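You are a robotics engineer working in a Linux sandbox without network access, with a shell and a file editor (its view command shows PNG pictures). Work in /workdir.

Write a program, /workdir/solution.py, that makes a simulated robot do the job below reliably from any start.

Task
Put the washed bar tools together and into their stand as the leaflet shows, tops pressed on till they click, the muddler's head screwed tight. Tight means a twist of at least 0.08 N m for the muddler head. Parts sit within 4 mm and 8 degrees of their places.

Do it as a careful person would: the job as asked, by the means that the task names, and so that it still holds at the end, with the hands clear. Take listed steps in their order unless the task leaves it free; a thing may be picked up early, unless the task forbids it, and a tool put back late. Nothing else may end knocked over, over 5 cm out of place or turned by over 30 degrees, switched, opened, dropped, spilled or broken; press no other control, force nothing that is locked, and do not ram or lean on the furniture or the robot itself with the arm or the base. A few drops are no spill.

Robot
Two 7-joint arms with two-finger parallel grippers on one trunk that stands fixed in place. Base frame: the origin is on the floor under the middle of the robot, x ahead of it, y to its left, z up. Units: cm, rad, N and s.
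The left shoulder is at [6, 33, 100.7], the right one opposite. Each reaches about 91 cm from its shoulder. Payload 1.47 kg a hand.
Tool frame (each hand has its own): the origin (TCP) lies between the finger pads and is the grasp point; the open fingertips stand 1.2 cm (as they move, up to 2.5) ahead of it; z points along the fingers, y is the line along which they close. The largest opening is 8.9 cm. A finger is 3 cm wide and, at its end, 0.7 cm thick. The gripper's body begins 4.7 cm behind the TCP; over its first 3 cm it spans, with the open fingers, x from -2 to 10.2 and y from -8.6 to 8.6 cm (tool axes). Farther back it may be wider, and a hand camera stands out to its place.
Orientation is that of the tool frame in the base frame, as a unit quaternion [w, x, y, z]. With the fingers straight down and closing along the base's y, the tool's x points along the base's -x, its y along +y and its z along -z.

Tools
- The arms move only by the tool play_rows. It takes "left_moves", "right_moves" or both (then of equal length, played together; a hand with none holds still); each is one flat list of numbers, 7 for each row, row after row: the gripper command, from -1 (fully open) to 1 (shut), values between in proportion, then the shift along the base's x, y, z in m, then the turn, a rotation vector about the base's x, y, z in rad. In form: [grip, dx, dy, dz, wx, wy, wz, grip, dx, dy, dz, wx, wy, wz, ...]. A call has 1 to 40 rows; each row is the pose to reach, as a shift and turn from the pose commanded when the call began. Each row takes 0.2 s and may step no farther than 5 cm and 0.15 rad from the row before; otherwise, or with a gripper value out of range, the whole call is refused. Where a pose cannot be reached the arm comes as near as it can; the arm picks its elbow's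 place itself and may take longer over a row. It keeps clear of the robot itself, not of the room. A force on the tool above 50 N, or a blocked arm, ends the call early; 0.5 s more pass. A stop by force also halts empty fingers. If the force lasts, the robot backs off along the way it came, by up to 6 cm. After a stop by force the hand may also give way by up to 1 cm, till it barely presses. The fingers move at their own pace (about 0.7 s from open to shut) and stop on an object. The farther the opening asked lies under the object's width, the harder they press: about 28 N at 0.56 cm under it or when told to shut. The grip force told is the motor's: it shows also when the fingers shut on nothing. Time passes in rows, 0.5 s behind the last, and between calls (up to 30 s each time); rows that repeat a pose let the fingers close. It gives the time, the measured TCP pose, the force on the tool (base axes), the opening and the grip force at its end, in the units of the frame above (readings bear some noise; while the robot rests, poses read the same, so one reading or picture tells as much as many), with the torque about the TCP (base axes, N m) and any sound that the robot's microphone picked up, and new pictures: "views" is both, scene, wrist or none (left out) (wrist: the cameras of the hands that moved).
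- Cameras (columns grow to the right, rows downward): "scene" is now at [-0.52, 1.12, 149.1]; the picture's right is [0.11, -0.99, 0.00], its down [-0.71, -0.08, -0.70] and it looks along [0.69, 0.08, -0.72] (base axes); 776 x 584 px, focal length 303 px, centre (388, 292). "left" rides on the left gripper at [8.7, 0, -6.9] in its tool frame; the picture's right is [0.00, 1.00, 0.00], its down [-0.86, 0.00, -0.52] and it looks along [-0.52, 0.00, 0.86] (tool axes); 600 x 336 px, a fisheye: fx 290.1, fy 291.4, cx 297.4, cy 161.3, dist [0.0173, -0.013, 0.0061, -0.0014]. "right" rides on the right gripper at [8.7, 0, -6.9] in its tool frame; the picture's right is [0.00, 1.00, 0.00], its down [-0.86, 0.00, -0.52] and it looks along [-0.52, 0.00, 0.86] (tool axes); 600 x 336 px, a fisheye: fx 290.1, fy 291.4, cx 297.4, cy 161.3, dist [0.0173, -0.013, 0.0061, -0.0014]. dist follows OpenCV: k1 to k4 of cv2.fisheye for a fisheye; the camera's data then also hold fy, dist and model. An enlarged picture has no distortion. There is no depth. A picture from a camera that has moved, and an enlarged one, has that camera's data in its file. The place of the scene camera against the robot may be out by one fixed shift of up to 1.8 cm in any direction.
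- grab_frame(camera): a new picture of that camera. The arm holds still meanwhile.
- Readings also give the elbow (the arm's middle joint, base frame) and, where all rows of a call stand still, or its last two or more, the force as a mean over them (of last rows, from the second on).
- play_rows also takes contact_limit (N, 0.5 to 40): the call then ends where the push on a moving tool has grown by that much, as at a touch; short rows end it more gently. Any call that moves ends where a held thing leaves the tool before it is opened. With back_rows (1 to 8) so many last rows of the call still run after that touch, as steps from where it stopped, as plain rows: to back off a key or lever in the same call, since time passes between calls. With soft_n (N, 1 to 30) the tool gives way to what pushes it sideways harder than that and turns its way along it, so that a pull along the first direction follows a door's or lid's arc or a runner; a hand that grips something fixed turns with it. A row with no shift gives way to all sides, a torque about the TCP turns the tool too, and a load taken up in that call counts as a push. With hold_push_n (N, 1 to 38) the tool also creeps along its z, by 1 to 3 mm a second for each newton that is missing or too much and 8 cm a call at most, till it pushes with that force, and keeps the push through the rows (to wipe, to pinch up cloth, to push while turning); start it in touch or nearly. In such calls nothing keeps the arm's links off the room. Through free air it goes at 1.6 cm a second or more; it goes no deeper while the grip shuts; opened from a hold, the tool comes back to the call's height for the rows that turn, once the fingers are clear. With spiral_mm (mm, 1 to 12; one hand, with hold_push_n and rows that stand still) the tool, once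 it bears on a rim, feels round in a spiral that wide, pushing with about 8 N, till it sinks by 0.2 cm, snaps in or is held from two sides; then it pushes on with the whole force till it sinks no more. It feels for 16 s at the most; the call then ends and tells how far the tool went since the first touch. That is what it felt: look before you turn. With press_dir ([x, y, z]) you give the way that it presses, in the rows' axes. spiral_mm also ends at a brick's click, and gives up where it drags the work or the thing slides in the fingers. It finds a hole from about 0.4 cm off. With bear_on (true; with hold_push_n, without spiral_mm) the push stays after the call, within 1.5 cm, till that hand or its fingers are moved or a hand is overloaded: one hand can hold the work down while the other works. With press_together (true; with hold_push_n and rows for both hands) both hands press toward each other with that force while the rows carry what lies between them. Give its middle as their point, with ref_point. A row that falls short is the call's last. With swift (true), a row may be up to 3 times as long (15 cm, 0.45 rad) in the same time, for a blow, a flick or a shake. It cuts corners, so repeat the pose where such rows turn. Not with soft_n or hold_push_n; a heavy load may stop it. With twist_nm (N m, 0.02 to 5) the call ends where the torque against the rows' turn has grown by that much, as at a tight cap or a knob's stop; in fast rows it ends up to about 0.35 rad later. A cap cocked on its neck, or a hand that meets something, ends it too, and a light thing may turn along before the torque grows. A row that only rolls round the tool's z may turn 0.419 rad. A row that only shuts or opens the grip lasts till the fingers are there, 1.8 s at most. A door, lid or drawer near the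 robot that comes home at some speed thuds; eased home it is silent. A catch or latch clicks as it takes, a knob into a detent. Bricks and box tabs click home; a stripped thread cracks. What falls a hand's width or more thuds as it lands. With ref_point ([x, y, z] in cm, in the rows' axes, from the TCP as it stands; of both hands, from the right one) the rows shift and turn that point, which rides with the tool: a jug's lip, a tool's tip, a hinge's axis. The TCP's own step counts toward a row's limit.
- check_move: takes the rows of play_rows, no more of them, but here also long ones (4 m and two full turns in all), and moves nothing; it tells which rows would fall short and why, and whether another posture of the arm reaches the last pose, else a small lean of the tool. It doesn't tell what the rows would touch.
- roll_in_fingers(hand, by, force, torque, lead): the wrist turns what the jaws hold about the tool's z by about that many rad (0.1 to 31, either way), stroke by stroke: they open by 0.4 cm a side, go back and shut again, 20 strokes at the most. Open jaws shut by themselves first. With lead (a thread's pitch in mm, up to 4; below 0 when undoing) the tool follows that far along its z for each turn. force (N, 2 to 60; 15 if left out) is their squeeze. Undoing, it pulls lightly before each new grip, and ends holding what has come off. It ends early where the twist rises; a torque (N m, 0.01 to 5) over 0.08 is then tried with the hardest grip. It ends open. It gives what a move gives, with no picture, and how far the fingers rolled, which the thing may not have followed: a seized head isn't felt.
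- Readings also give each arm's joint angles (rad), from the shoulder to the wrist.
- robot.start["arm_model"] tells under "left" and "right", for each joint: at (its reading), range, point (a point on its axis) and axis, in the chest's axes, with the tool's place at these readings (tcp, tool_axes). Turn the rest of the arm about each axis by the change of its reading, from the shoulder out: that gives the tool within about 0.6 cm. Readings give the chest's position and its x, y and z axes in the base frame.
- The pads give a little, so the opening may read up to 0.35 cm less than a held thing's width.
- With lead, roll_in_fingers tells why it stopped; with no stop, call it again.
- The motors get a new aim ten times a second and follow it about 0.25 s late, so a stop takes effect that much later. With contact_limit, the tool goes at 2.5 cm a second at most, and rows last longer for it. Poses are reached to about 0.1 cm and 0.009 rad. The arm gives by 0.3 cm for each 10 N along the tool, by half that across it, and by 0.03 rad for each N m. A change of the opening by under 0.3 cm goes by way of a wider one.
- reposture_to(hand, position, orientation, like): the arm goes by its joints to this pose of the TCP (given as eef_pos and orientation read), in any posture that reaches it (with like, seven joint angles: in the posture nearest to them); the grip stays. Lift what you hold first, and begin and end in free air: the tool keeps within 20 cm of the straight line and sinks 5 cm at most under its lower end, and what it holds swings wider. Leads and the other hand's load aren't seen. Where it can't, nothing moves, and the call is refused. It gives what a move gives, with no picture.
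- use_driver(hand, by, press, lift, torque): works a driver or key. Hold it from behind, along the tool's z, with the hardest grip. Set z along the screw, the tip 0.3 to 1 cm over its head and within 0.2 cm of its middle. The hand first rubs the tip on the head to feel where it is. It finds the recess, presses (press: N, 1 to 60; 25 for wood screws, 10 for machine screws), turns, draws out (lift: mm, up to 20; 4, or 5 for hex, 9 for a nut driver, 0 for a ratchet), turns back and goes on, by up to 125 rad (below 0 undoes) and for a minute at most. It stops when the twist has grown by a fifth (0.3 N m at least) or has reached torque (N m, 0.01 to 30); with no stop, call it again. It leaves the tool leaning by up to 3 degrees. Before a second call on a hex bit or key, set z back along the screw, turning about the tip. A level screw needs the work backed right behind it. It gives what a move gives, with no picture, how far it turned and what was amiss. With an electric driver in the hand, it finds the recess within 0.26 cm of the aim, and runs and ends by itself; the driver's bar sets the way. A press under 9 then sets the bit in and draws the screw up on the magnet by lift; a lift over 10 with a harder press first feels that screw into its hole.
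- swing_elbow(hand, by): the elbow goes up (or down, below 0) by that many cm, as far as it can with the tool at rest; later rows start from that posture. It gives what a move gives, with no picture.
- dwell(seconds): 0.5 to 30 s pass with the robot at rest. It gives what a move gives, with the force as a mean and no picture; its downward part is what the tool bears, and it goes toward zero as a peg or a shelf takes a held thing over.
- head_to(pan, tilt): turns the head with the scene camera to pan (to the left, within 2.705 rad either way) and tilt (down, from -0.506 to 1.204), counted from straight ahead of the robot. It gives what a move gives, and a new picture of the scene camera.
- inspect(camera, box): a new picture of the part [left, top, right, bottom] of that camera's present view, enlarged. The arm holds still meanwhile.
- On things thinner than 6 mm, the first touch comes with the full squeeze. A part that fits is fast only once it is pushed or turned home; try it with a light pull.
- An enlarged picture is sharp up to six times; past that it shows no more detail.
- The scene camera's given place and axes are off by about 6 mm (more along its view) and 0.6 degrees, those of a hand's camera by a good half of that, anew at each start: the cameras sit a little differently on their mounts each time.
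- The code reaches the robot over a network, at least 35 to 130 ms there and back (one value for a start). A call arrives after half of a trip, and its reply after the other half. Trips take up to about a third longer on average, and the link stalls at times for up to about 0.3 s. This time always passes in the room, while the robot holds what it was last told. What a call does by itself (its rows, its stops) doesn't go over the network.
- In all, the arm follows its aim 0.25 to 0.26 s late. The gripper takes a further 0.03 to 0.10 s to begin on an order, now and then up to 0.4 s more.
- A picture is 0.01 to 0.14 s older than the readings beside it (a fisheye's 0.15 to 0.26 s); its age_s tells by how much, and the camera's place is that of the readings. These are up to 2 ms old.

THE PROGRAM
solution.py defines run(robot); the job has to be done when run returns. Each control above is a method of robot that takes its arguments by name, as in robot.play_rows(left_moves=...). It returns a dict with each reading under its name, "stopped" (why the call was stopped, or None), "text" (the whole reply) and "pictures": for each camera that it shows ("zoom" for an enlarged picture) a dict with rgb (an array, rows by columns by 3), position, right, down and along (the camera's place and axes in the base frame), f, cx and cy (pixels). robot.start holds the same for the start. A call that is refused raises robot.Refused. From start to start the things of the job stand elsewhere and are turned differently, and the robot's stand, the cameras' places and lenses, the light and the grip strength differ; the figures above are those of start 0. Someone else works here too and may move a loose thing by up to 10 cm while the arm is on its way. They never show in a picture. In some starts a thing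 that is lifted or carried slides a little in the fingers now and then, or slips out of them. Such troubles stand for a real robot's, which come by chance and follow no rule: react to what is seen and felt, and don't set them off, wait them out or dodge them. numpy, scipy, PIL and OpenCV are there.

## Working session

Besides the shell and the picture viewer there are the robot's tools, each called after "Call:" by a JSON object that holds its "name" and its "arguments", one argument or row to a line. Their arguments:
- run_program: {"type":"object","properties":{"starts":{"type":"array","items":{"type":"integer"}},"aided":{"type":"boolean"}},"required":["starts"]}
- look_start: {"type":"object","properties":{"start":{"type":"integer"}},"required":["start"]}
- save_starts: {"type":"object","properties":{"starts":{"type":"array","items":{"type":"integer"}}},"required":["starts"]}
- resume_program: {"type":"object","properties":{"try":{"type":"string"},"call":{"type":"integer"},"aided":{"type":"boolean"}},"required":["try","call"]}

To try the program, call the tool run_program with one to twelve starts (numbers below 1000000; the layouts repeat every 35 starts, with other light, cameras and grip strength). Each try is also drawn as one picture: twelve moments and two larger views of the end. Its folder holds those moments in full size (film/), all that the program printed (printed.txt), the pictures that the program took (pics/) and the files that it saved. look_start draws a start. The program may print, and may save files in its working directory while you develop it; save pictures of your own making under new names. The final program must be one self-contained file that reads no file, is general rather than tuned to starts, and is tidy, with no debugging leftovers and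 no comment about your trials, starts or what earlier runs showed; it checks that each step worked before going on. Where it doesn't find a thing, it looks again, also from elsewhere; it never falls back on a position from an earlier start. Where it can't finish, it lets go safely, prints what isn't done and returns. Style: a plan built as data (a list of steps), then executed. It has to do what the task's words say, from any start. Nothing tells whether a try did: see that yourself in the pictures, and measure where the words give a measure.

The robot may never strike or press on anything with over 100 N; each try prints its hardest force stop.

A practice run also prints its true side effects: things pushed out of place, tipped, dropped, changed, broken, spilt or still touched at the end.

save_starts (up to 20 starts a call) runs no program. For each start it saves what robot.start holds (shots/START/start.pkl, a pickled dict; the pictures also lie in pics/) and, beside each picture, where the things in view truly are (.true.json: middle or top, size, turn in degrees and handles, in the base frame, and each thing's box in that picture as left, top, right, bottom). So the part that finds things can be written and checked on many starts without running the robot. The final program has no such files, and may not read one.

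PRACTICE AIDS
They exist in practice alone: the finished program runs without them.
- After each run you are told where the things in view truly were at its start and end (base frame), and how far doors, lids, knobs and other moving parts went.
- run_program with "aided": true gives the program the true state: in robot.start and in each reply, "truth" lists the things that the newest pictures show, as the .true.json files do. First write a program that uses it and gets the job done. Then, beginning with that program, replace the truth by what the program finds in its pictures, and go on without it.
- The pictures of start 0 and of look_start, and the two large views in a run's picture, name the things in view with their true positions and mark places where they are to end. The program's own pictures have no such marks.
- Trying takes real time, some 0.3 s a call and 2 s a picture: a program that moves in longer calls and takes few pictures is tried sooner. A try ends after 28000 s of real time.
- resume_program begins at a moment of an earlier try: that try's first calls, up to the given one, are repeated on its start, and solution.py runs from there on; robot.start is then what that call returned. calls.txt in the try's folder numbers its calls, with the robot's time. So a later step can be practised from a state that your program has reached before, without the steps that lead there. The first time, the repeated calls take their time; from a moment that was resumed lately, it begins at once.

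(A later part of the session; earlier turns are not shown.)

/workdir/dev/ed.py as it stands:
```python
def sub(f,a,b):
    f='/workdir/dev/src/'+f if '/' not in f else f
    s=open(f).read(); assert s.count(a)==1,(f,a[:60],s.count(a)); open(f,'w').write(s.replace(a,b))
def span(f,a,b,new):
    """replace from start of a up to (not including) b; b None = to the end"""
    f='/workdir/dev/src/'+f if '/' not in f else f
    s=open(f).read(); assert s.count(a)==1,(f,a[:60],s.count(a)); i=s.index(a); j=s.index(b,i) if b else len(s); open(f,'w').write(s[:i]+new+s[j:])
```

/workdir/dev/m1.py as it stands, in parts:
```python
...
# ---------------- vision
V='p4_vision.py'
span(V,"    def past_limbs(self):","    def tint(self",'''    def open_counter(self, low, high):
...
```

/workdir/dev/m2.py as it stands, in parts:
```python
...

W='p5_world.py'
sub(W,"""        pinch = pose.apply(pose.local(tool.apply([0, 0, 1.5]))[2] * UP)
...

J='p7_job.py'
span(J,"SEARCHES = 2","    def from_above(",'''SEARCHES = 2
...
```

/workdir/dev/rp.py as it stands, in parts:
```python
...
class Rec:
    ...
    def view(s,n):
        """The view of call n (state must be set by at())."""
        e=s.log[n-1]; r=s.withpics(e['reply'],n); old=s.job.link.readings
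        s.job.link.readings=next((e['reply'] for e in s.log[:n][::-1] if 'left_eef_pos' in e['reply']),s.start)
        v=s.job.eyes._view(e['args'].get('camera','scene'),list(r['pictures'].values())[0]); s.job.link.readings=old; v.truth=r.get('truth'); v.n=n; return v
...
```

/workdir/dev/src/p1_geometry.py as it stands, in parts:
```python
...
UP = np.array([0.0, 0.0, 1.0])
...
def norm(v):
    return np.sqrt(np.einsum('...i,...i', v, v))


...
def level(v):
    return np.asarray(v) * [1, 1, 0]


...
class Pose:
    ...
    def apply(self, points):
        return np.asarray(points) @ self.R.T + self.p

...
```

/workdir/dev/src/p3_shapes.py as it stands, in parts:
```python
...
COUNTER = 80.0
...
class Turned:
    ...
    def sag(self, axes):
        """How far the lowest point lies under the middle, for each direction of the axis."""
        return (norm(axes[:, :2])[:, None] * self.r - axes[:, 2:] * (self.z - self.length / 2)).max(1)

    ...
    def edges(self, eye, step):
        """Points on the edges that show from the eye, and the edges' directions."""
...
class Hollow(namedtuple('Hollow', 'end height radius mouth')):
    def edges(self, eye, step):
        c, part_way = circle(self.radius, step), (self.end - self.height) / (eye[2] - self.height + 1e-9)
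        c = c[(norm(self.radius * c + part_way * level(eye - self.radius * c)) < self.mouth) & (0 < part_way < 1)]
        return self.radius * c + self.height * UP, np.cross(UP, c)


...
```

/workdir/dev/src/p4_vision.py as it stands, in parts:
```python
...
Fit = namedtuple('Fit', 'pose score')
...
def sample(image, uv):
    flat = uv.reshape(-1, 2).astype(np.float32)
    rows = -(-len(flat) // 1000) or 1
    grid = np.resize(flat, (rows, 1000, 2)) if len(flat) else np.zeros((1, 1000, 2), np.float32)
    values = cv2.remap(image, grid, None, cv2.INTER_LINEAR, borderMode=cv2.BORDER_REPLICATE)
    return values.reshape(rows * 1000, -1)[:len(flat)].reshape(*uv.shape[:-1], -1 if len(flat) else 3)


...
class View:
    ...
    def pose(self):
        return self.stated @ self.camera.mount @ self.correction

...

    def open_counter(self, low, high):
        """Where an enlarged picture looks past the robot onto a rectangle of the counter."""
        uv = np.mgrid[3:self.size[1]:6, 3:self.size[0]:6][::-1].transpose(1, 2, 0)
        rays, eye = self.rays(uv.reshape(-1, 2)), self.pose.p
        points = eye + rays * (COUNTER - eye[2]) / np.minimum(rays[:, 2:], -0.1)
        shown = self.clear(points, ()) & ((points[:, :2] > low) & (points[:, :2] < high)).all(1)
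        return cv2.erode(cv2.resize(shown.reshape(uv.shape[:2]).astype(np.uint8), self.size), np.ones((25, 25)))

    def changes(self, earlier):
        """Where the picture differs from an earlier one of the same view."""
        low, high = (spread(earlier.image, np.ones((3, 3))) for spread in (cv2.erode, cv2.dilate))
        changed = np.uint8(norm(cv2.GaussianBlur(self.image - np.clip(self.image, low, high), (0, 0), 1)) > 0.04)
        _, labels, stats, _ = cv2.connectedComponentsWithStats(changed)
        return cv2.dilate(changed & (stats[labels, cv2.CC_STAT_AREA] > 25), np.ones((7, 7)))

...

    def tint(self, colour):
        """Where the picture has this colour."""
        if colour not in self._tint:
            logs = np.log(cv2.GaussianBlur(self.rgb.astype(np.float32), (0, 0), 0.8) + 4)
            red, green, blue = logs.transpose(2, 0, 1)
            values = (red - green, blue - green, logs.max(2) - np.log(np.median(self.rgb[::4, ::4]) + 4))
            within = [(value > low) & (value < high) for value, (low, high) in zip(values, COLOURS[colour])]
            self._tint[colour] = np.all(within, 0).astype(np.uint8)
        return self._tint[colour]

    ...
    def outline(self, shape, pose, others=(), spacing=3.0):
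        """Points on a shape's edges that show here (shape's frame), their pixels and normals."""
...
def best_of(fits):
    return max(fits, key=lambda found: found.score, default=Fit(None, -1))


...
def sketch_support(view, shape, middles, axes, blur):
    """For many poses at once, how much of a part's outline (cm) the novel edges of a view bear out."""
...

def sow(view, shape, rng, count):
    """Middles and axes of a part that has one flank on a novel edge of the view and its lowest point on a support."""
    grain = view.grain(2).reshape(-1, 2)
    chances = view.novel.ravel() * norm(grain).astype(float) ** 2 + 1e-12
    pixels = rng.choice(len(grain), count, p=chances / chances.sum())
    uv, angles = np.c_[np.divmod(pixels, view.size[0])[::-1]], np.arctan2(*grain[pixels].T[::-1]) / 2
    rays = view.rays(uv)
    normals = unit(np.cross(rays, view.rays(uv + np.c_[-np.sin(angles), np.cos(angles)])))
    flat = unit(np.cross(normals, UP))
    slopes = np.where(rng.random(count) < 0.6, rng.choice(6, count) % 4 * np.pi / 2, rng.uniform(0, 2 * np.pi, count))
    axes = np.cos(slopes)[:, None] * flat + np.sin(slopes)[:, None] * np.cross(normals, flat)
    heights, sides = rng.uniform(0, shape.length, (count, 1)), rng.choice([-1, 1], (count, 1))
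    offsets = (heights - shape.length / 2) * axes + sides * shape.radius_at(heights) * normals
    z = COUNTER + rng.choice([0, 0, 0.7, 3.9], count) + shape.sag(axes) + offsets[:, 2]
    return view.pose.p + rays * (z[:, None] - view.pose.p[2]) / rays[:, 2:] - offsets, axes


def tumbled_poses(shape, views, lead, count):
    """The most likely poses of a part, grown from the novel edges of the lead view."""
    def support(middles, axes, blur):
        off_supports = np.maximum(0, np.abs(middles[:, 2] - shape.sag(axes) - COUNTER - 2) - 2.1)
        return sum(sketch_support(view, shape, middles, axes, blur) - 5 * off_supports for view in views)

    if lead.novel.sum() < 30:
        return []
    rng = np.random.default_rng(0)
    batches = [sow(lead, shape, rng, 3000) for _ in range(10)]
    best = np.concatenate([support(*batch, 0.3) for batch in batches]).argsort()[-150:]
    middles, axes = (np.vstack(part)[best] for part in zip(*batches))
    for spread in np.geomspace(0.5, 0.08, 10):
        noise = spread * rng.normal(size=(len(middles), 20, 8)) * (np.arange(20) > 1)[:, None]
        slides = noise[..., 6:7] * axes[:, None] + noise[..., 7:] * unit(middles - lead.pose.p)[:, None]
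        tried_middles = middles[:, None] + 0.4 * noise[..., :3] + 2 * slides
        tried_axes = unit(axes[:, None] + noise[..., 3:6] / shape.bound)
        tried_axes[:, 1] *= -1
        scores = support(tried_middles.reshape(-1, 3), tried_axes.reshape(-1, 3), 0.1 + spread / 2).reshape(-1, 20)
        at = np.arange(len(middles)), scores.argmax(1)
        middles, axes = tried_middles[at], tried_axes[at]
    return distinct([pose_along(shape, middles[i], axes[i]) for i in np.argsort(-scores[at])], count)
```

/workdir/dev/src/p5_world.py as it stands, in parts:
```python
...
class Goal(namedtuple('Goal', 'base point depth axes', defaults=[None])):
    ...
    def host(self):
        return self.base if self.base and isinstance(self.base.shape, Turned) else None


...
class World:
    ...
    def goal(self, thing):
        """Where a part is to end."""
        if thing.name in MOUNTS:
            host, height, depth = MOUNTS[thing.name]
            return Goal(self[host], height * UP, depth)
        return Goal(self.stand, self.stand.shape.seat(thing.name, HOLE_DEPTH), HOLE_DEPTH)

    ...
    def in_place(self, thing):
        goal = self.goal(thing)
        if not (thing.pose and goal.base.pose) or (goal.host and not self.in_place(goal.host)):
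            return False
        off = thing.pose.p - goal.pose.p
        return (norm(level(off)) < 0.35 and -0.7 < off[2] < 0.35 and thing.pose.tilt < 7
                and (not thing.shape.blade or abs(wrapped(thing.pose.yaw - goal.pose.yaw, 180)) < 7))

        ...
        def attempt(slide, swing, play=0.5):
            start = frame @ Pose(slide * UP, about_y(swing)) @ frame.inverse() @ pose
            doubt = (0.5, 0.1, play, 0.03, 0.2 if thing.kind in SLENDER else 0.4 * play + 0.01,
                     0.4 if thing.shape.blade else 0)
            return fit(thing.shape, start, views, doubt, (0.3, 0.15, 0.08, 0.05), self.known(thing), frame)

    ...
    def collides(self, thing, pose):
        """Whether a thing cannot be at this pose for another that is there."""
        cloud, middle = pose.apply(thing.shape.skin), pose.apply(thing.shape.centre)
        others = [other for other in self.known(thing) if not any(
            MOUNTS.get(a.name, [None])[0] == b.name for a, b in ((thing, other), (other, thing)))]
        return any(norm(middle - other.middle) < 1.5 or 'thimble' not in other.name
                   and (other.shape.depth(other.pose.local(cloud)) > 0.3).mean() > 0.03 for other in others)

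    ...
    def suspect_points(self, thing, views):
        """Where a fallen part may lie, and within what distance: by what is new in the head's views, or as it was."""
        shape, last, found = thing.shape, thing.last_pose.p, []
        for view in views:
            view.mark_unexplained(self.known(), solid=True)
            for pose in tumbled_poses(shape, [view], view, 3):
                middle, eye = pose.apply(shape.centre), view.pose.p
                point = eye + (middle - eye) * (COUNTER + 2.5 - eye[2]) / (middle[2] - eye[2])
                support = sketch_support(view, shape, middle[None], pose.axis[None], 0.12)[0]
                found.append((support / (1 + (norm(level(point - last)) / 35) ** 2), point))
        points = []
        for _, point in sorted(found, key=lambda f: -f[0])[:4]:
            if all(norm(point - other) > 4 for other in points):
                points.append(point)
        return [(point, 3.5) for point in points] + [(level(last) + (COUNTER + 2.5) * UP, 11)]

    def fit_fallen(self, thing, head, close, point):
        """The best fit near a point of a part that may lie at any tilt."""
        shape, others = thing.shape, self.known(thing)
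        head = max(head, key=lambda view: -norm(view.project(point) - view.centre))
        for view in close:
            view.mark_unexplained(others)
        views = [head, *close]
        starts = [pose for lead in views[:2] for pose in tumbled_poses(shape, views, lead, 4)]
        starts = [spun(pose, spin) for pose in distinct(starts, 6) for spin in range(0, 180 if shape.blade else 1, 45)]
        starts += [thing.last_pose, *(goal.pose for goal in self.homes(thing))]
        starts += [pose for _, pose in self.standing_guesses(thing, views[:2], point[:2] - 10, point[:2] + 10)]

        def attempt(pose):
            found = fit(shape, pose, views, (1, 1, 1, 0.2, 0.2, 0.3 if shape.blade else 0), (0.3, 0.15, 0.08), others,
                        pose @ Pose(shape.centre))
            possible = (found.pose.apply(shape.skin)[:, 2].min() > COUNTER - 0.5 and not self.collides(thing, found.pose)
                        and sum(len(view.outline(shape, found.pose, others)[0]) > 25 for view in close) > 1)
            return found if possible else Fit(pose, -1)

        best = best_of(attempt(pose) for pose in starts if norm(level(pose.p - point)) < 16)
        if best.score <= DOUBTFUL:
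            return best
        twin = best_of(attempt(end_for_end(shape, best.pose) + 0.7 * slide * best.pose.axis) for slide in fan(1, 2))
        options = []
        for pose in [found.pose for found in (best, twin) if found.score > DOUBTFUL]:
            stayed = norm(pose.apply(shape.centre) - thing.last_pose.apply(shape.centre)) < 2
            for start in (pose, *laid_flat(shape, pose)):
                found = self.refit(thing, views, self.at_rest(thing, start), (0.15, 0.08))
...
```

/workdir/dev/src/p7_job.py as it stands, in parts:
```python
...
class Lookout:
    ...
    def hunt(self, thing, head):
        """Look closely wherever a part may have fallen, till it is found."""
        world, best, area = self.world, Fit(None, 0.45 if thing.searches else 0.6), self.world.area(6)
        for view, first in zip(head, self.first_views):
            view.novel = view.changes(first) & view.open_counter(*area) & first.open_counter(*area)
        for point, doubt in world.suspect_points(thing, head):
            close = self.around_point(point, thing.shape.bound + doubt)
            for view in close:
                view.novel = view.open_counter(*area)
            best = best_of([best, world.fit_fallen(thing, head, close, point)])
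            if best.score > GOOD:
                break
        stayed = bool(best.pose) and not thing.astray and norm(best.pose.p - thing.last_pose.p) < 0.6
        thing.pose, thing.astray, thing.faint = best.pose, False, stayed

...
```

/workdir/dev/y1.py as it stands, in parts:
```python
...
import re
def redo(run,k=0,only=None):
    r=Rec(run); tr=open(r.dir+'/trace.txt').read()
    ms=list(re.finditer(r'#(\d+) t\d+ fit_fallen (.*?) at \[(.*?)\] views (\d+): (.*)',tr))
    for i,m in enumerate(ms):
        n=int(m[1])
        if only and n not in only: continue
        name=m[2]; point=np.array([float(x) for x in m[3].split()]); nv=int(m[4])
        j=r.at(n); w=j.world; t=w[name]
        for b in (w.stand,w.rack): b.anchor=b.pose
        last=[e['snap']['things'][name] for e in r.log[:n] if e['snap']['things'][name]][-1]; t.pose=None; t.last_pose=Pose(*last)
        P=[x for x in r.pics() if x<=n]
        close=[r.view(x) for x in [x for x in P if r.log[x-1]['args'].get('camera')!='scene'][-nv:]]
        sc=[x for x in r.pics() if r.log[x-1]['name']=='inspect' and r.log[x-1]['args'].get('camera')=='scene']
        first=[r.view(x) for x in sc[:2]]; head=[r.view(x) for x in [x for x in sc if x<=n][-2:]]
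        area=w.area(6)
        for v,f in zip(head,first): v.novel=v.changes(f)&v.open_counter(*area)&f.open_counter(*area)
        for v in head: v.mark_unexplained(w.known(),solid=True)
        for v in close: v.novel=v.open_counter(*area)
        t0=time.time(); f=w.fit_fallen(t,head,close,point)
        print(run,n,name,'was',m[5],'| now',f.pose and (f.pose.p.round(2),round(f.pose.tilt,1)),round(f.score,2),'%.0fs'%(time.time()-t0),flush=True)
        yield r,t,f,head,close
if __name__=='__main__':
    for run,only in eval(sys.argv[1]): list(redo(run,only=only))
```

View /tmp/a.png

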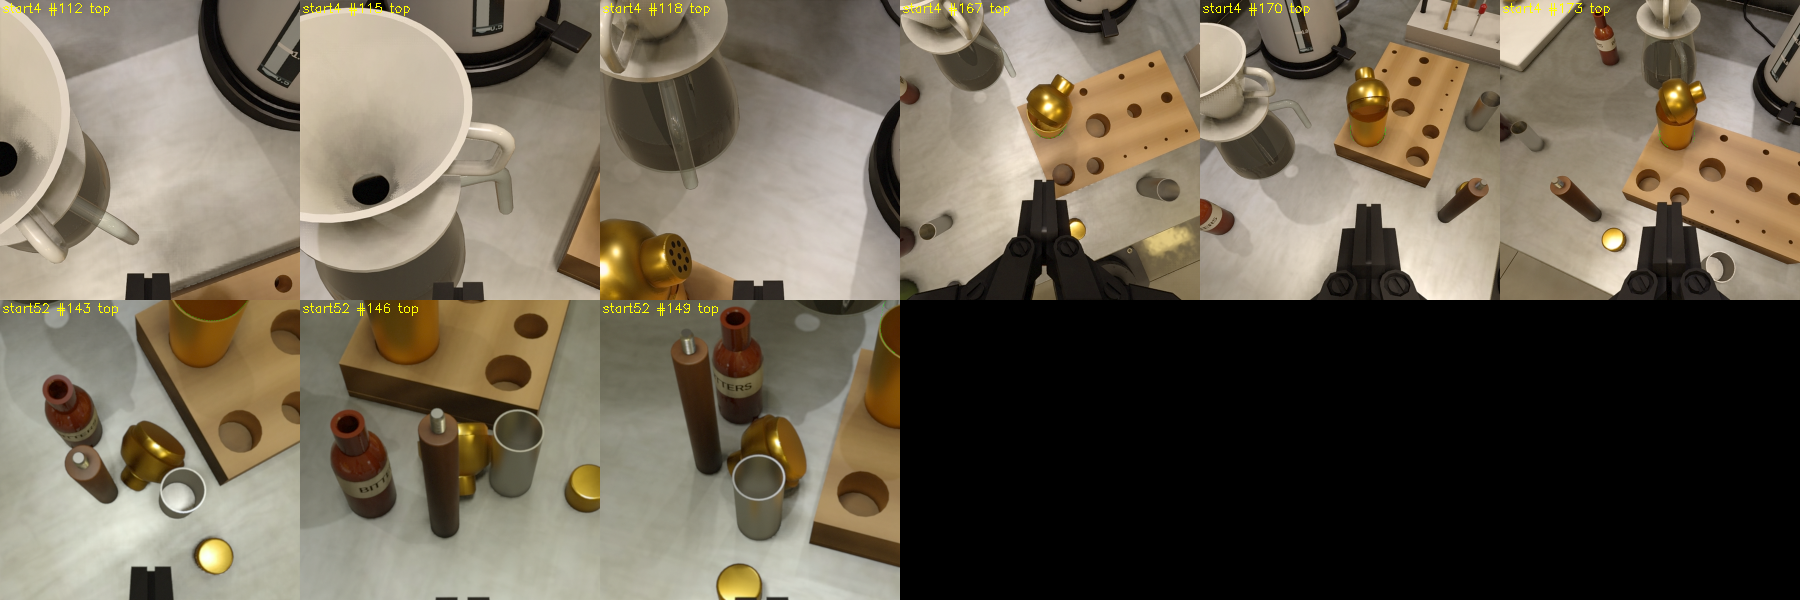

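```bash
cd /workdir/dev; export OMP_NUM_THREADS=1; cat > _e.py <<'EOF'
from ed import *
sub('p4_vision.py','''    def open_counter(self, low, high):
        """Where an enlarged picture looks past the robot onto a rectangle of the counter."""''','''    def open_ground(self, low, high, z=COUNTER):
        """Where an enlarged picture looks past the robot onto a level rectangle."""''')
sub('p4_vision.py','points = eye + rays * (COUNTER - eye[2]) /','points = eye + rays * (z - eye[2]) /')
sub('p4_vision.py','''    def tint(self, colour):''','''    def novelty(self, shape, pose, others):
        """For each point of a shape's outline that shows here, whether nothing else explains an edge at it."""
        return sample(self.novel, self.outline(shape, pose, others)[1])[:, 0]

    def tint(self, colour):''')
sub('p4_vision.py','''def sow(view, shape, rng, count):
    """Middles and axes of a part that has one flank on a novel edge of the view and its lowest point on a support."""''','''def sow(view, shape, floors, rng, count):
    """Middles and axes of a part that has one flank on a novel edge of the view and its lowest point on a floor."""''')
sub('p4_vision.py','z = COUNTER + rng.choice([0, 0, 0.7, 3.9], count) + shape.sag','z = rng.choice(floors, count) + shape.sag')
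sub('p4_vision.py','''def tumbled_poses(shape, views, lead, count):
    """The most likely poses of a part, grown from the novel edges of the lead view."""
    def support(middles, axes, blur):
        off_supports = np.maximum(0, np.abs(middles[:, 2] - shape.sag(axes) - COUNTER - 2) - 2.1)
        return sum(sketch_support(view, shape, middles, axes, blur) - 5 * off_supports for view in views)
''','''def tumbled_poses(shape, views, lead, count, base=COUNTER):
    """The most likely poses of a part that rests at or just over a height, grown from the lead view's novel edges."""
    def support(middles, axes, blur):
        afloat = np.maximum(0, np.abs(middles[:, 2] - shape.sag(axes) - base - 2) - 2.1)
        return sum(sketch_support(view, shape, middles, axes, blur) - 5 * afloat for view in views)
''')
sub('p4_vision.py','sow(lead, shape, rng, 3000)','sow(lead, shape, base + np.array([0, 0, 0.7, 3.9]), rng, 3000)')
sub('p5_world.py','''        return [(point, 3.5) for point in points] + [(level(last) + (COUNTER + 2.5) * UP, 11)]
''','''        host = self.goal(thing).host
        if host and host.pose and norm(level(host.middle - last)) < 6:
            points.insert(0, host.pose.apply(host.shape.length * UP))
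        return [(point, 3.5) for point in points] + [(level(last) + (COUNTER + 2.5) * UP, 11)]
''')
sub('p5_world.py','tumbled_poses(shape, views, lead, 4)]','tumbled_poses(shape, views, lead, 4, point[2] - 2.5)]')
span('p5_world.py','''            possible = (found.pose''','''        best = best_of(attempt(pose)''','''            seen = [view.novelty(shape, found.pose, others) for view in close]
            possible = (found.pose.apply(shape.skin)[:, 2].min() > COUNTER - 0.5 and sum(len(s) > 25 for s in seen) > 1
                        and np.concatenate(seen).mean() > 0.6 and not self.collides(thing, found.pose))
            return found if possible else Fit(pose, -1)

''')
sub('p7_job.py','view.changes(first) & view.open_counter(*area) & first.open_counter(*area)','view.changes(first) & view.open_ground(*area) & first.open_ground(*area)')
sub('p7_job.py','view.novel = view.open_counter(*area)','view.novel = view.open_ground(*area, point[2])')
span('p5_world.py','''        off = thing.pose.p - goal.pose.p''','''                and (not thing.shape.blade''','''        off = thing.pose.apply(goal.depth * UP) - goal.pose.apply(goal.depth * UP)
        return (norm(level(off)) < (0.35 if goal.host else 0.5) and -0.7 < off[2] < 0.35 and thing.pose.tilt < 7
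''')
EOF
python3 _e.py; rm _e.py; sed -i 's/for v in close: v.novel=v.open_counter(\*area)/for v in close: v.novel=v.open_ground(*area,point[2])/; s/open_counter/open_ground/g; s/def redo(run,k=0,only=None)/def redo(run,k=0,only=None,pt=None)/; s/nv=int(m\[4\])/nv=int(m[4]); point=point if pt is None else np.array(pt)/; s/for run,only in eval(sys.argv\[1\]): list(redo(run,only=only))/for run,only,*pt in eval(sys.argv[1]): list(redo(run,only=only,pt=pt[0] if pt else None))/' y1.py
(python3 y1.py "[('018_start4',(131,142,164)),('018_start4',(131,142,175),(74.6,4.1,90.6)),('018_start52',(151,)),('017_start15',(82,)),('017_start18',(157,327,407)),('017_start14',(82,222,256)),('017_start13',(81,)),('017_start17',(82,)),('016_start6',(144,206))]" > /tmp/o1 2>&1 &  python3 y1.py "[('017_start10',(93,154,214,225)),('016_start8',(142,)),('016_start6',(82,)),('016_start3',(82,95)),('016_start0',(81,177,)),('017_start11',(84,)),('017_start16',(195,273)),('016_start5',(118,192)),('017_start9',(82,176,233))]" > /tmp/o2 2>&1; wait); cat /tmp/o1 /tmp/o2 | sed 's/np.float64//; s/array//'
```

```text
018_start4 131 top was [75.20 3.43 86.50] tilt 146.5 yaw -63 score 0.58 (8s) | now (([74.63,  4.05, 89.69]), (0.5)) 0.28 8s
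018_start4 142 top was [74.60 4.19 93.29] tilt 180.0 yaw -180 score 0.37 (8s) | now (([74.6 ,  4.19, 93.29]), (180.0)) 0.37 8s
018_start4 164 top was [74.10 4.22 85.77] tilt 150.0 yaw -181 score 0.61 (8s) | now (([74.71,  4.12, 89.89]), (1.1)) 0.32 7s
018_start4 131 top was [75.20 3.43 86.50] tilt 146.5 yaw -63 score 0.58 (8s) | now (([73.92,  5.29, 91.35]), (66.9)) 0.71 8s
018_start4 142 top was [74.60 4.19 93.29] tilt 180.0 yaw -180 score 0.37 (8s) | now (([73.9 ,  5.27, 91.3 ]), (66.5)) 0.71 8s
018_start4 175 top was [74.59 4.20 93.25] tilt 180.0 yaw -180 score 0.39 (7s) | now (([73.92,  5.29, 91.27]), (66.6)) 0.71 8s
018_start52 151 top was [59.97 -1.18 93.10] tilt 163.7 yaw -23 score 0.65 (7s) | now (([53.15,  6.24, 84.56]), (138.6)) 0.43 7s
017_start15 82 handle was [55.79 16.11 86.11] tilt 114.5 yaw -74 score 0.60 (8s) | now (([52.63, 26.99, 81.  ]), (65.9)) 0.55 7s
017_start18 157 head was [51.45 -6.15 81.87] tilt 104.2 yaw -153 score 0.67 (7s) | now (([51.45, -6.15, 81.87]), (104.2)) 0.67 7s
017_start18 327 head was [60.03 -13.80 85.63] tilt 103.0 yaw -134 score 0.75 (10s) | now (([ 60.03, -13.8 ,  85.63]), (103.0)) 0.75 7s
017_start18 407 large thimble was [44.35 2.44 81.69] tilt 89.4 yaw -116 score 0.77 (7s) | now (([44.35,  2.43, 81.69]), (90.0)) 0.8 7s
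017_start14 82 small thimble was [45.08 -0.11 81.34] tilt 90.4 yaw -156 score 0.83 (15s) | now (([45.08, -0.12, 81.3 ]), (90.0)) 0.84 7s
017_start14 222 pick 1 was [43.30 -10.56 80.93] tilt 92.3 yaw -180 score 0.79 (15s) | now (([ 43.28, -10.68,  80.14]), (86.6)) 0.79 7s
017_start14 256 pick 2 was [43.94 -25.65 80.17] tilt 86.9 yaw -68 score 0.73 (12s) | now (([ 43.91, -25.66,  80.14]), (86.6)) 0.74 7s
017_start13 81 body was [61.75 15.52 82.26] tilt 86.5 yaw -96 score 0.92 (14s) | now (([61.75, 15.52, 82.27]), (86.7)) 0.92 7s
017_start17 82 body was [59.60 -1.10 80.80] tilt 0.3 yaw -22 score 0.93 (15s) | now (([59.6, -1.1, 80.8]), (0.3)) 0.93 7s
016_start6 144 top was [47.77 26.04 80.00] tilt 0.0 yaw 0 score 0.93 (10s) | now (([47.77, 26.04, 80.  ]), (0.0)) 0.93 7s
016_start6 206 cap was [59.02 8.51 84.00] tilt 0.3 yaw -0 score 0.88 (8s) | now (([59.01,  8.51, 84.  ]), (0.3)) 0.88 7s
017_start10 93 reamer was [71.13 -5.32 80.80] tilt 0.2 yaw 0 score 0.72 (4s) | now (([71.13, -5.32, 80.8 ]), (0.2)) 0.72 5s
017_start10 154 bottle was [71.31 10.93 84.00] tilt 0.2 yaw 0 score 0.76 (9s) | now (([71.31, 10.93, 84.  ]), (0.2)) 0.76 9s
017_start10 214 pourer was [69.65 2.10 84.46] tilt 68.1 yaw -37 score 0.55 (8s) | now (([69.64,  2.12, 84.43]), (66.9)) 0.55 8s
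017_start10 225 pourer was [69.68 2.13 84.44] tilt 67.3 yaw -36 score 0.51 (8s) | now (([69.67,  2.14, 84.43]), (66.9)) 0.51 8s
016_start8 142 top was [58.26 33.12 83.67] tilt 121.6 yaw -116 score 0.80 (20s) | now (([58.28, 33.09, 83.51]), (119.0)) 0.83 8s
016_start6 82 body was [68.47 7.73 84.13] tilt 59.6 yaw -135 score 0.88 (16s) | now (([68.47,  7.73, 84.13]), (59.6)) 0.88 7s
016_start3 82 body was [58.70 17.73 82.49] tilt 88.1 yaw 33 score 0.90 (12s) | now (([58.69, 17.67, 82.27]), (86.7)) 0.92 7s
016_start3 95 handle was [54.52 18.83 81.09] tilt 90.0 yaw -18 score 0.70 (15s) | now (([54.52, 18.83, 81.09]), (90.0)) 0.7 7s
016_start0 81 body was [74.60 14.17 80.80] tilt 0.5 yaw -15 score 0.93 (14s) | now (([74.6 , 14.17, 80.8 ]), (0.5)) 0.93 7s
016_start0 177 cap was [62.10 12.92 81.31] tilt 57.0 yaw 7 score 0.70 (8s) | now (([60.35, 12.73, 82.45]), (122.9)) 0.7 7s
017_start11 84 stirrer 2 was [71.72 -2.35 84.39] tilt 81.1 yaw -131 score 0.75 (10s) | now (([71.57, -2.33, 84.39]), (80.8)) 0.76 7s
017_start16 195 bottle was [59.02 23.16 81.92] tilt 90.2 yaw 29 score 0.67 (8s) | now (([59.01, 23.15, 81.9 ]), (90.0)) 0.67 8s
017_start16 273 pourer was [44.17 -9.77 80.48] tilt 68.7 yaw -31 score 0.71 (15s) | now (([44.15, -9.75, 80.43]), (66.9)) 0.71 7s
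016_start5 118 top was [55.43 36.35 80.00] tilt 0.0 yaw 0 score 0.89 (23s) | now (([55.43, 36.35, 80.  ]), (0.0)) 0.89 7s
016_start5 192 cap was [90.48 47.80 80.00] tilt 0.0 yaw 0 score 0.90 (8s) | now (([90.46, 47.79, 82.1 ]), (180.0)) 0.89 7s
017_start9 82 small thimble was [56.53 -16.37 85.13] tilt 90.3 yaw 14 score 0.77 (5s) | now (([ 56.53, -16.37,  85.1 ]), (90.0)) 0.77 5s
017_start9 176 pick 1 was [56.54 -7.03 80.19] tilt 87.0 yaw 21 score 0.80 (13s) | now (([56.55, -7.04, 80.14]), (86.6)) 0.8 8s
017_start9 233 pick 2 was [56.25 8.17 80.38] tilt 88.5 yaw -269 score 0.72 (10s) | now (([56.28,  8.16, 80.14]), (86.6)) 0.73 8s
```

```bash
cd /workdir/dev; ls; cat build.sh; wc -l src/*.py; ls ../runs | tail -30
```

```text
bak
base.py
base2.py
build.sh
cal0.pkl
cal011.pkl
cam.py
case.py
col.py
dd.py
drop.py
e1.py
e10.py
e2.py
e3.py
e4.py
e5.py
e6.py
e7.py
e8.py
e9.py
ed.py
f1.py
g1.py
g2.py
g3.py
g4.py
hook.py
inject.py
inst.py
k2.py
kin.py
lib.py
m1.py
m2.py
m3.py
prof.py
rp.py
sheet.py
src
stands.pkl
t1.py
t10.py
t2.py
t3.py
t4.py
t5.py
t6.py
t7.py
t8.py
t9.py
u1.py
u2.py
u3.py
u4.py
u5.py
u6.py
u7.py
v1.py
v2.py
v3.py
v4.py
var.py
w1.py
w2.py
w3.py
w4.py
w5.py
x1.py
x2.py
x3.py
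x4.py
x5.py
x6.py
x7.py
y1.py
y2.py
y3.py
y4.py
y5.py
y6.py
#!/bin/bash
# build.sh [final | extra files...]
cd /workdir/dev
if [ "$1" = final ]; then cat src/p*.py > ../solution.py; else cat src/p*.py hook.py "$@" > ../solution.py; fi
d=bak/$(date +%d_%H%M%S); mkdir -p $d; cp -r src hook.py $d/
python3 -m py_compile ../solution.py && wc -l ../solution.py; rm -rf ../__pycache__
   188 src/p1_geometry.py
   237 src/p2_arm.py
   257 src/p3_shapes.py
   406 src/p4_vision.py
   369 src/p5_world.py
   412 src/p6_planner.py
   546 src/p7_job.py
    65 src/p8_plan.py
  2480 total
015_start18
015_start19
016_start0
016_start2
016_start3
016_start4
016_start5
016_start6
016_start7
016_start8
017_start10
017_start11
017_start12
017_start13
017_start14
017_start15
017_start16
017_start17
017_start18
017_start9
018_start2
018_start36
018_start38
018_start4
018_start40
018_start45
018_start47
018_start52
018_start54
018_start8
```

```bash
cd /workdir/dev; cat src/p1_geometry.py src/p2_arm.py
```

```text
"""Assemble the bar tool set in its stand, in the order of the leaflet.

Lengths are in cm and angles in degrees unless a name says otherwise. Every
part is found by fitting the edges of its known shape to the pictures.
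"""
import contextlib
import functools
import itertools
from collections import namedtuple

import cv2
import numpy as np
from scipy.spatial import cKDTree
from scipy.spatial.transform import Rotation

# --------------------------------------------------------------------------
# Geometry
# --------------------------------------------------------------------------

UP = np.array([0.0, 0.0, 1.0])


class Trouble(Exception):
    """A step did not go as planned; the message says what was seen or felt."""


class Blocked(Trouble):
    """An arm did not get to where it was sent."""


class Stuck(Trouble):
    """There is no way to do a step as things stand."""


def norm(v):
    return np.sqrt(np.einsum('...i,...i', v, v))


def unit(v):
    return v / (norm(v)[..., None] + 1e-12)


def level(v):
    return np.asarray(v) * [1, 1, 0]


def turn(rotvec):
    """Rotation matrix of a rotation vector (rad)."""
    return cv2.Rodrigues(np.asarray(rotvec, float))[0]


def rotvec(matrix):
    return Rotation.from_matrix(matrix).as_rotvec()


def about_z(degrees):
    return turn([0, 0, np.radians(degrees)])


def about_y(degrees):
    return turn([0, np.radians(degrees), 0])


def bearing(v):
    return np.degrees(np.arctan2(v[1], v[0]))


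def wrapped(degrees, period=360):
    return (degrees + period / 2) % period - period / 2


def fan(step, count):
    """Angles to both sides of 0, smallest first."""
    return sorted(range(-count * step, count * step + 1, step), key=abs)


class Pose:
    """A position p and a rotation matrix R."""

    def __init__(self, p=(0, 0, 0), R=None):
        self.p = np.array(p, float)
        self.R = np.eye(3) if R is None else R

    def __matmul__(self, other):
        return Pose(self.apply(other.p), self.R @ other.R)

    def __add__(self, shift):
        return Pose(self.p + shift, self.R)

    def inverse(self):
        R = np.linalg.inv(self.R)
        return Pose(-R @ self.p, R)

    def apply(self, points):
        return np.asarray(points) @ self.R.T + self.p

    def local(self, points):
        return (np.asarray(points) - self.p) @ self.R

    def at_height(self, z):
        return Pose([self.p[0], self.p[1], z], self.R)

    def turned(self, R, centre):
        return Pose(centre + R @ (self.p - centre), R @ self.R)

    @property
    def axis(self):
        return self.R[:, 2]

    @property
    def tilt(self):
        return np.degrees(np.arccos(np.clip(self.R[2, 2], -1, 1)))

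    @property
    def yaw(self):
        return bearing(self.R[:, 1]) - 90


def spun(pose, degrees):
    return pose @ Pose(R=about_z(degrees))


def line(a, b, step, turn_step=0.13):
    """Poses from a (left out) to b, at most step cm and turn_step rad apart."""
    w = rotvec(b.R @ a.R.T)
    n = int(max(1, np.ceil(norm(b.p - a.p) / step), np.ceil(norm(w) / turn_step)))
    return [Pose(a.p + (b.p - a.p) * i / n, turn(w * i / n) @ a.R) for i in range(1, n + 1)]


def polyline(poses, step, turn_step=0.13):
    return [p for a, b in zip(poses, poses[1:]) for p in line(a, b, step, turn_step)]


def attitude(heading, pitch):
    """Tool axes: fingers leaning from straight down toward heading, camera on top."""
    return about_z(heading) @ about_y(-pitch) @ np.diag([1.0, -1.0, -1.0])


class Boxes:
    """A rigid set of boxes, each given as (centre, axes, half sizes)."""

    def __init__(self, boxes):
        self.centres, self.axes, self.halves = (np.array(x, float) for x in zip(*boxes))
        self._rows = self.axes.transpose(2, 0, 1).copy()
        self._origins, self._halves = (self._rows * self.centres).sum(2)[..., None], self.halves.T[..., None]

    def _local(self, points):
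        """The points' coordinates by axis, box and point."""
        return self._rows @ points.T - self._origins

    def distance(self, points):
        """Signed distance from each point to the nearest box."""
        d = np.abs(self._local(points)) - self._halves
        return (np.sqrt((np.maximum(d, 0) ** 2).sum(0)) + np.minimum(d.max(0), 0)).min(0)

    def hides(self, points, eye, margin=0.0):
        """Which points have a box between them and the eye; the eye's own housing does not count."""
        start, end, half = self._local(points), self._local(eye[None]), self._halves + margin
        a, b = (-half - start) / (end - start + 1e-9), (half - start) / (end - start + 1e-9)
        crossed = np.maximum(np.minimum(a, b).max(0), 0) < np.minimum(np.maximum(a, b).min(0), 1)
        return (crossed & (np.abs(end) > half + 1).any(0)).any(0)

    def bounds(self):
        return self.skin.min(0), self.skin.max(0)

    def skin(self):
        points = []
        for centre, axes, half in zip(self.centres, self.axes, self.halves):
            grid = np.stack(np.meshgrid(*[np.linspace(-h, h, int(1.5 * h) + 2) for h in half]), -1)
            grid = grid.reshape(-1, 3)
            points.append(centre + grid[(np.abs(grid) > half - 1e-6).any(1)] @ axes.T)
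        return np.vstack(points)


def box(low, high):
    low, high = np.array(low, float), np.array(high, float)
    return (low + high) / 2, np.eye(3), (high - low) / 2


def bar(a, b, half_width, half_thickness, across=(1.0, 0.0, 0.0)):
    a, b = np.array(a, float), np.array(b, float)
    along = unit(b - a)
    across = unit(across - (along @ across) * along)
    axes = np.column_stack([across, np.cross(along, across), along])
    return (a + b) / 2, axes, (half_width, half_thickness, norm(b - a) / 2)


# --------------------------------------------------------------------------
# Arms and grippers
# --------------------------------------------------------------------------

FULL_GAP = 8.9
FINGER_HALF_WIDTH = 1.5
EASY_POSTURE = np.array([0.0, -0.2, 0.0, 1.9, 0.0, 1.0, 0.0])
LEVEL_POSTURE = np.array([-0.08, 0.72, 0.66, 1.9, -2.8, 0.9, 2.6])
GAPS = (0, 1, 2.2, 4.5, 6.7, 8.9)


def fingertip(gap):
    """How far the fingertips stand ahead of the TCP."""
    return np.interp(gap, GAPS, (2.45, 2.55, 2.55, 2.45, 2.0, 1.2))


@functools.lru_cache(64)
def gripper(gap):
    """The gripper's shape in the tool frame: fingers, their links, body, camera and wrist."""
    tip, y = fingertip(gap), gap / 2
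    link_y = np.interp(gap, GAPS, (5.1, 5.6, 6.2, 7.2, 7.9, 8.6))
    link_z = np.interp(gap, GAPS, (-3.7, -3.9, -4.1, -4.6, -5.6, -6.9))
    boxes = [box([-2.3, -5.1, -8], [2.3, 5.1, -4.7]), box([-3.7, -5.1, -16], [3.7, 5.1, -8]),
             box([-5.8, -1.6, -12.2], [-3, 1.6, -8.1]), box([-3.8, -3.8, -29], [3.8, 5.5, -16]),
             box([7.4, -1.7, -10], [11.1, 1.7, -6.4]), bar([3.7, 0, -12.5], [9.2, 0, -9], 1.2, 1, (0, 1, 0))]
    for s in (1, -1):
        boxes += [bar([0, s * (y + 0.45), tip], [0, s * (y + 0.45), tip - 2], FINGER_HALF_WIDTH, 0.45),
                  bar([0, s * (y + 0.75), tip - 2], [0, s * (y + 0.75), tip - 5], FINGER_HALF_WIDTH, 0.75),
                  bar([0, s * (y + 1), tip - 4.5], [0, s * (link_y - 0.3), link_z - 0.3], 0.9, 0.6),
                  bar([0, s * (link_y - 0.6), link_z], [0, s * 4.3, -9.5], 0.9, 0.6)]
    return Boxes(boxes)


class Kinematics:
    """One arm's joints, and how they follow the tool."""

    def __init__(self, model, chest):
        self.zero = np.array(model['at'])
        self.low, self.high = np.array(model['range']).T
        self.points = chest.apply(model['point'])
        self.axes = unit(np.array(model['axis'])) @ chest.R.T
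        self.tool = chest @ Pose(model['tcp'], np.array(model['tool_axes']).T)
        self.shoulder = self.points[0]

    def forward(self, q):
        """The tool's pose, and a point on and the direction of each joint's axis."""
        R, t = np.eye(3), np.zeros(3)
        points, axes = np.empty((7, 3)), np.empty((7, 3))
        for i, (point, axis, angle) in enumerate(zip(self.points, self.axes, q - self.zero)):
            points[i], axes[i] = R @ point + t, R @ axis
            R = R @ turn(axis * angle)
            t = points[i] - R @ point
        return Pose(t, R) @ self.tool, points, axes

    def solve(self, pose, q, rounds=60):
        """The joint angles nearest to q that give the pose, or None."""
        for _ in range(rounds):
            tool, points, axes = self.forward(q)
            error = np.r_[(pose.p - tool.p) / 30, rotvec(pose.R @ tool.R.T)]
            if norm(error) < 2e-3:
                return q
            J = np.vstack([np.cross(axes, tool.p - points).T / 30, axes.T])
            dq = J.T @ np.linalg.solve(J @ J.T + 1e-3 * np.eye(6), error)
            q = np.clip(q + dq * min(1, 0.3 / np.abs(dq).max()), self.low, self.high)
        return None

    def limbs(self, q):
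        """The shape of the arm from the shoulder to the wrist."""
        tool, points, _ = self.forward(q)
        joints = [points[1], points[3], points[5], tool.apply([0, 0, -24])]
        return Boxes([bar(a, b, 5.5, 5.5, (0.1, 1, 0.1)) for a, b in zip(joints, joints[1:])])

    def easy(self, q):
        """Whether a posture keeps off the joints' stops and off full stretch."""
        return (q > self.low + 0.08).all() and (q < self.high - 0.08).all() and q[3] > 0.62

    def follow(self, q, poses):
        """The postures along a row of poses, or None where the arm cannot follow smoothly."""
        postures = []
        for pose in poses:
            new = self.solve(pose, q, 8)
            if new is None or not self.easy(new) or np.abs(new - q).max() > 0.6:
                return None
            q = new
            postures.append(q)
        return postures


class Link:
    """The connection to the robot; keeps its newest readings and what it heard."""

    def __init__(self, robot):
        self.robot = robot
        self.readings = robot.start
        self.sounds = []

    def call(self, name, **arguments):
        try:
            reply = getattr(self.robot, name)(**arguments)
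        except self.robot.Refused as refusal:
            raise Trouble(f'{name} was refused: {refusal}') from None
        if 'left_eef_pos' in reply:
            self.readings = reply
        for text in reply['text'].splitlines():
            if text.startswith('heard:'):
                self.sounds += text[6:].replace(',', ' ').split()
        return reply


class Hand:
    """One arm with its gripper, and the thing it holds (load, whose pose in the tool frame is hold)."""

    def __init__(self, link, name):
        start = link.readings
        self.link, self.name = link, name
        self.side = 1 if name == 'left' else -1
        chest = Pose(start['chest position'], np.array(start['chest axes']).T)
        self.arm = Kinematics(start['arm_model'][name], chest)
        self.aim, self.opening = self.pose, FULL_GAP
        self.load, self.hold, self.load_width = None, None, 0
        self.way_out, self.free_opening, self.origin = None, FULL_GAP, None

    def reading(self, what):
        return np.array(self.link.readings[f'{self.name}_{what}'], float)

    @property
    def pose(self):
        w, x, y, z = self.reading('orientation')
        return Pose(self.reading('eef_pos'), Rotation.from_quat([x, y, z, w]).as_matrix())

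    @property
    def gap(self):
        return round(float(self.reading('finger_gap')), 2)

    @property
    def joints(self):
        return self.reading('joint angles')

    def heading_to(self, point):
        return bearing(point - self.arm.shoulder)

    def pinch(self, pose):
        """The point of a part's axis that is nearest to the middle of the pads."""
        return pose.apply(pose.local(self.pose.apply([0, 0, 1.5]))[2] * UP)

    def take(self, thing):
        """Note that the fingers hold the thing, and have brought its axis midway between them."""
        tool, pose = self.pose, thing.pose
        closing, pinch = tool.R[:, 1], self.pinch(pose)
        pose = pose.turned(turn(np.cross(closing, pose.axis) * (closing @ pose.axis)), pinch)
        thing.pose = pose + closing * (closing @ (tool.p - pinch))
        self.load, self.hold, self.load_width = thing, tool.inverse() @ thing.pose, self.gap

    def _mind_load(self, stopped):
        thing = self.load
        if thing:
            thing.pose = self.pose @ self.hold
            if self.gap < 0.45 * self.load_width or 'left the tool' in (stopped or ''):
                self.load = None
                thing.lose(astray=True)
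                raise Trouble(f'the {thing.name} left the fingers')

    def play(self, poses, opening=None, **options):
        """Pass through the poses, one a row. Returns why it stopped, or None."""
        if opening is not None:
            self.opening = min(opening, FULL_GAP)
        stopped = None
        while poses and not stopped:
            batch, poses = poses[:40], poses[40:]
            rows = [np.r_[1 - 2 * self.opening / FULL_GAP, (pose.p - self.aim.p) / 100,
                          rotvec(pose.R @ self.aim.R.T)] for pose in batch]
            stopped = self.link.call('play_rows', **{f'{self.name}_moves': np.ravel(rows).tolist()},
                                     **options)['stopped']
            self.aim = self.pose if stopped or 'hold_push_n' in options else batch[-1]
            self._mind_load(stopped)
        return stopped

    def _arrive(self, pose, stopped=None):
        miss = norm(self.pose.p - pose.p)
        if miss > 0.6:
            self.aim = self.pose
        if stopped or miss > 2.0:
            raise Blocked(f'the {self.name} hand stopped: {stopped or "it fell short"}')

    def _touch(self, rows, force):
        stopped = self.play(rows, contact_limit=force)
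        if stopped and 'as much as was asked' not in stopped:
            raise Blocked(f'the {self.name} hand stopped: {stopped}')
        return bool(stopped)

    def move(self, *poses, opening=None):
        """Go through free air by straight lines, and check that the tool got there."""
        rows = []
        for a, b in zip([self.aim, *poses], poses):
            rows += rows[-1:] + line(a, b, 2.5 if self.load else 4.0)
        self._arrive(poses[-1], self.play(rows, opening))

    def carry(self, *poses):
        """Take the load gently along straight lines; False if it touched something, and has backed off."""
        rows = [self.aim, *polyline([self.aim, *poses], 2.0)]
        if self._touch(rows[1:], 4):
            self.move(rows[max(0, np.argmin([norm(row.p - self.pose.p) for row in rows]) - 1)])
            return False
        self._arrive(poses[-1])
        return True

    def rise(self, z):
        """Go up to a height, or as near to it as the arm gets."""
        if self.aim.p[2] < z:
            self.play(line(self.aim, self.aim.at_height(z), 4.0))
            self.aim = self.pose

    def feel(self, shift, force, step):
        """Go slowly by a shift; True if something was touched on the way."""
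        return self._touch(line(self.aim, self.aim + shift, step), force)

    def grip(self, opening):
        self.play([self.aim], opening)

    def trim(self, tip, goal, tolerance=0.05):
        """Take up the joints' play: bring tip (tool frame) to goal."""
        for _ in range(4):
            error = goal - self.pose.apply(tip)
            if norm(error * [1, 1, 0.25]) < tolerance:
                return
            self.move(self.aim + error * max(0.65, 1 - 0.1 / norm(error)))

    def swing(self, pose, posture):
        """Go to a pose by the joints, ending in the given posture."""
        x, y, z, w = Rotation.from_matrix(pose.R).as_quat()
        stopped = self.link.call('reposture_to', hand=self.name, position=pose.p.tolist(),
                                 orientation=[w, x, y, z], like=list(posture))['stopped']
        self.aim = self.pose if stopped else pose
        self._mind_load(stopped)
        if stopped:
            raise Blocked(f'the {self.name} hand stopped: {stopped}')
```

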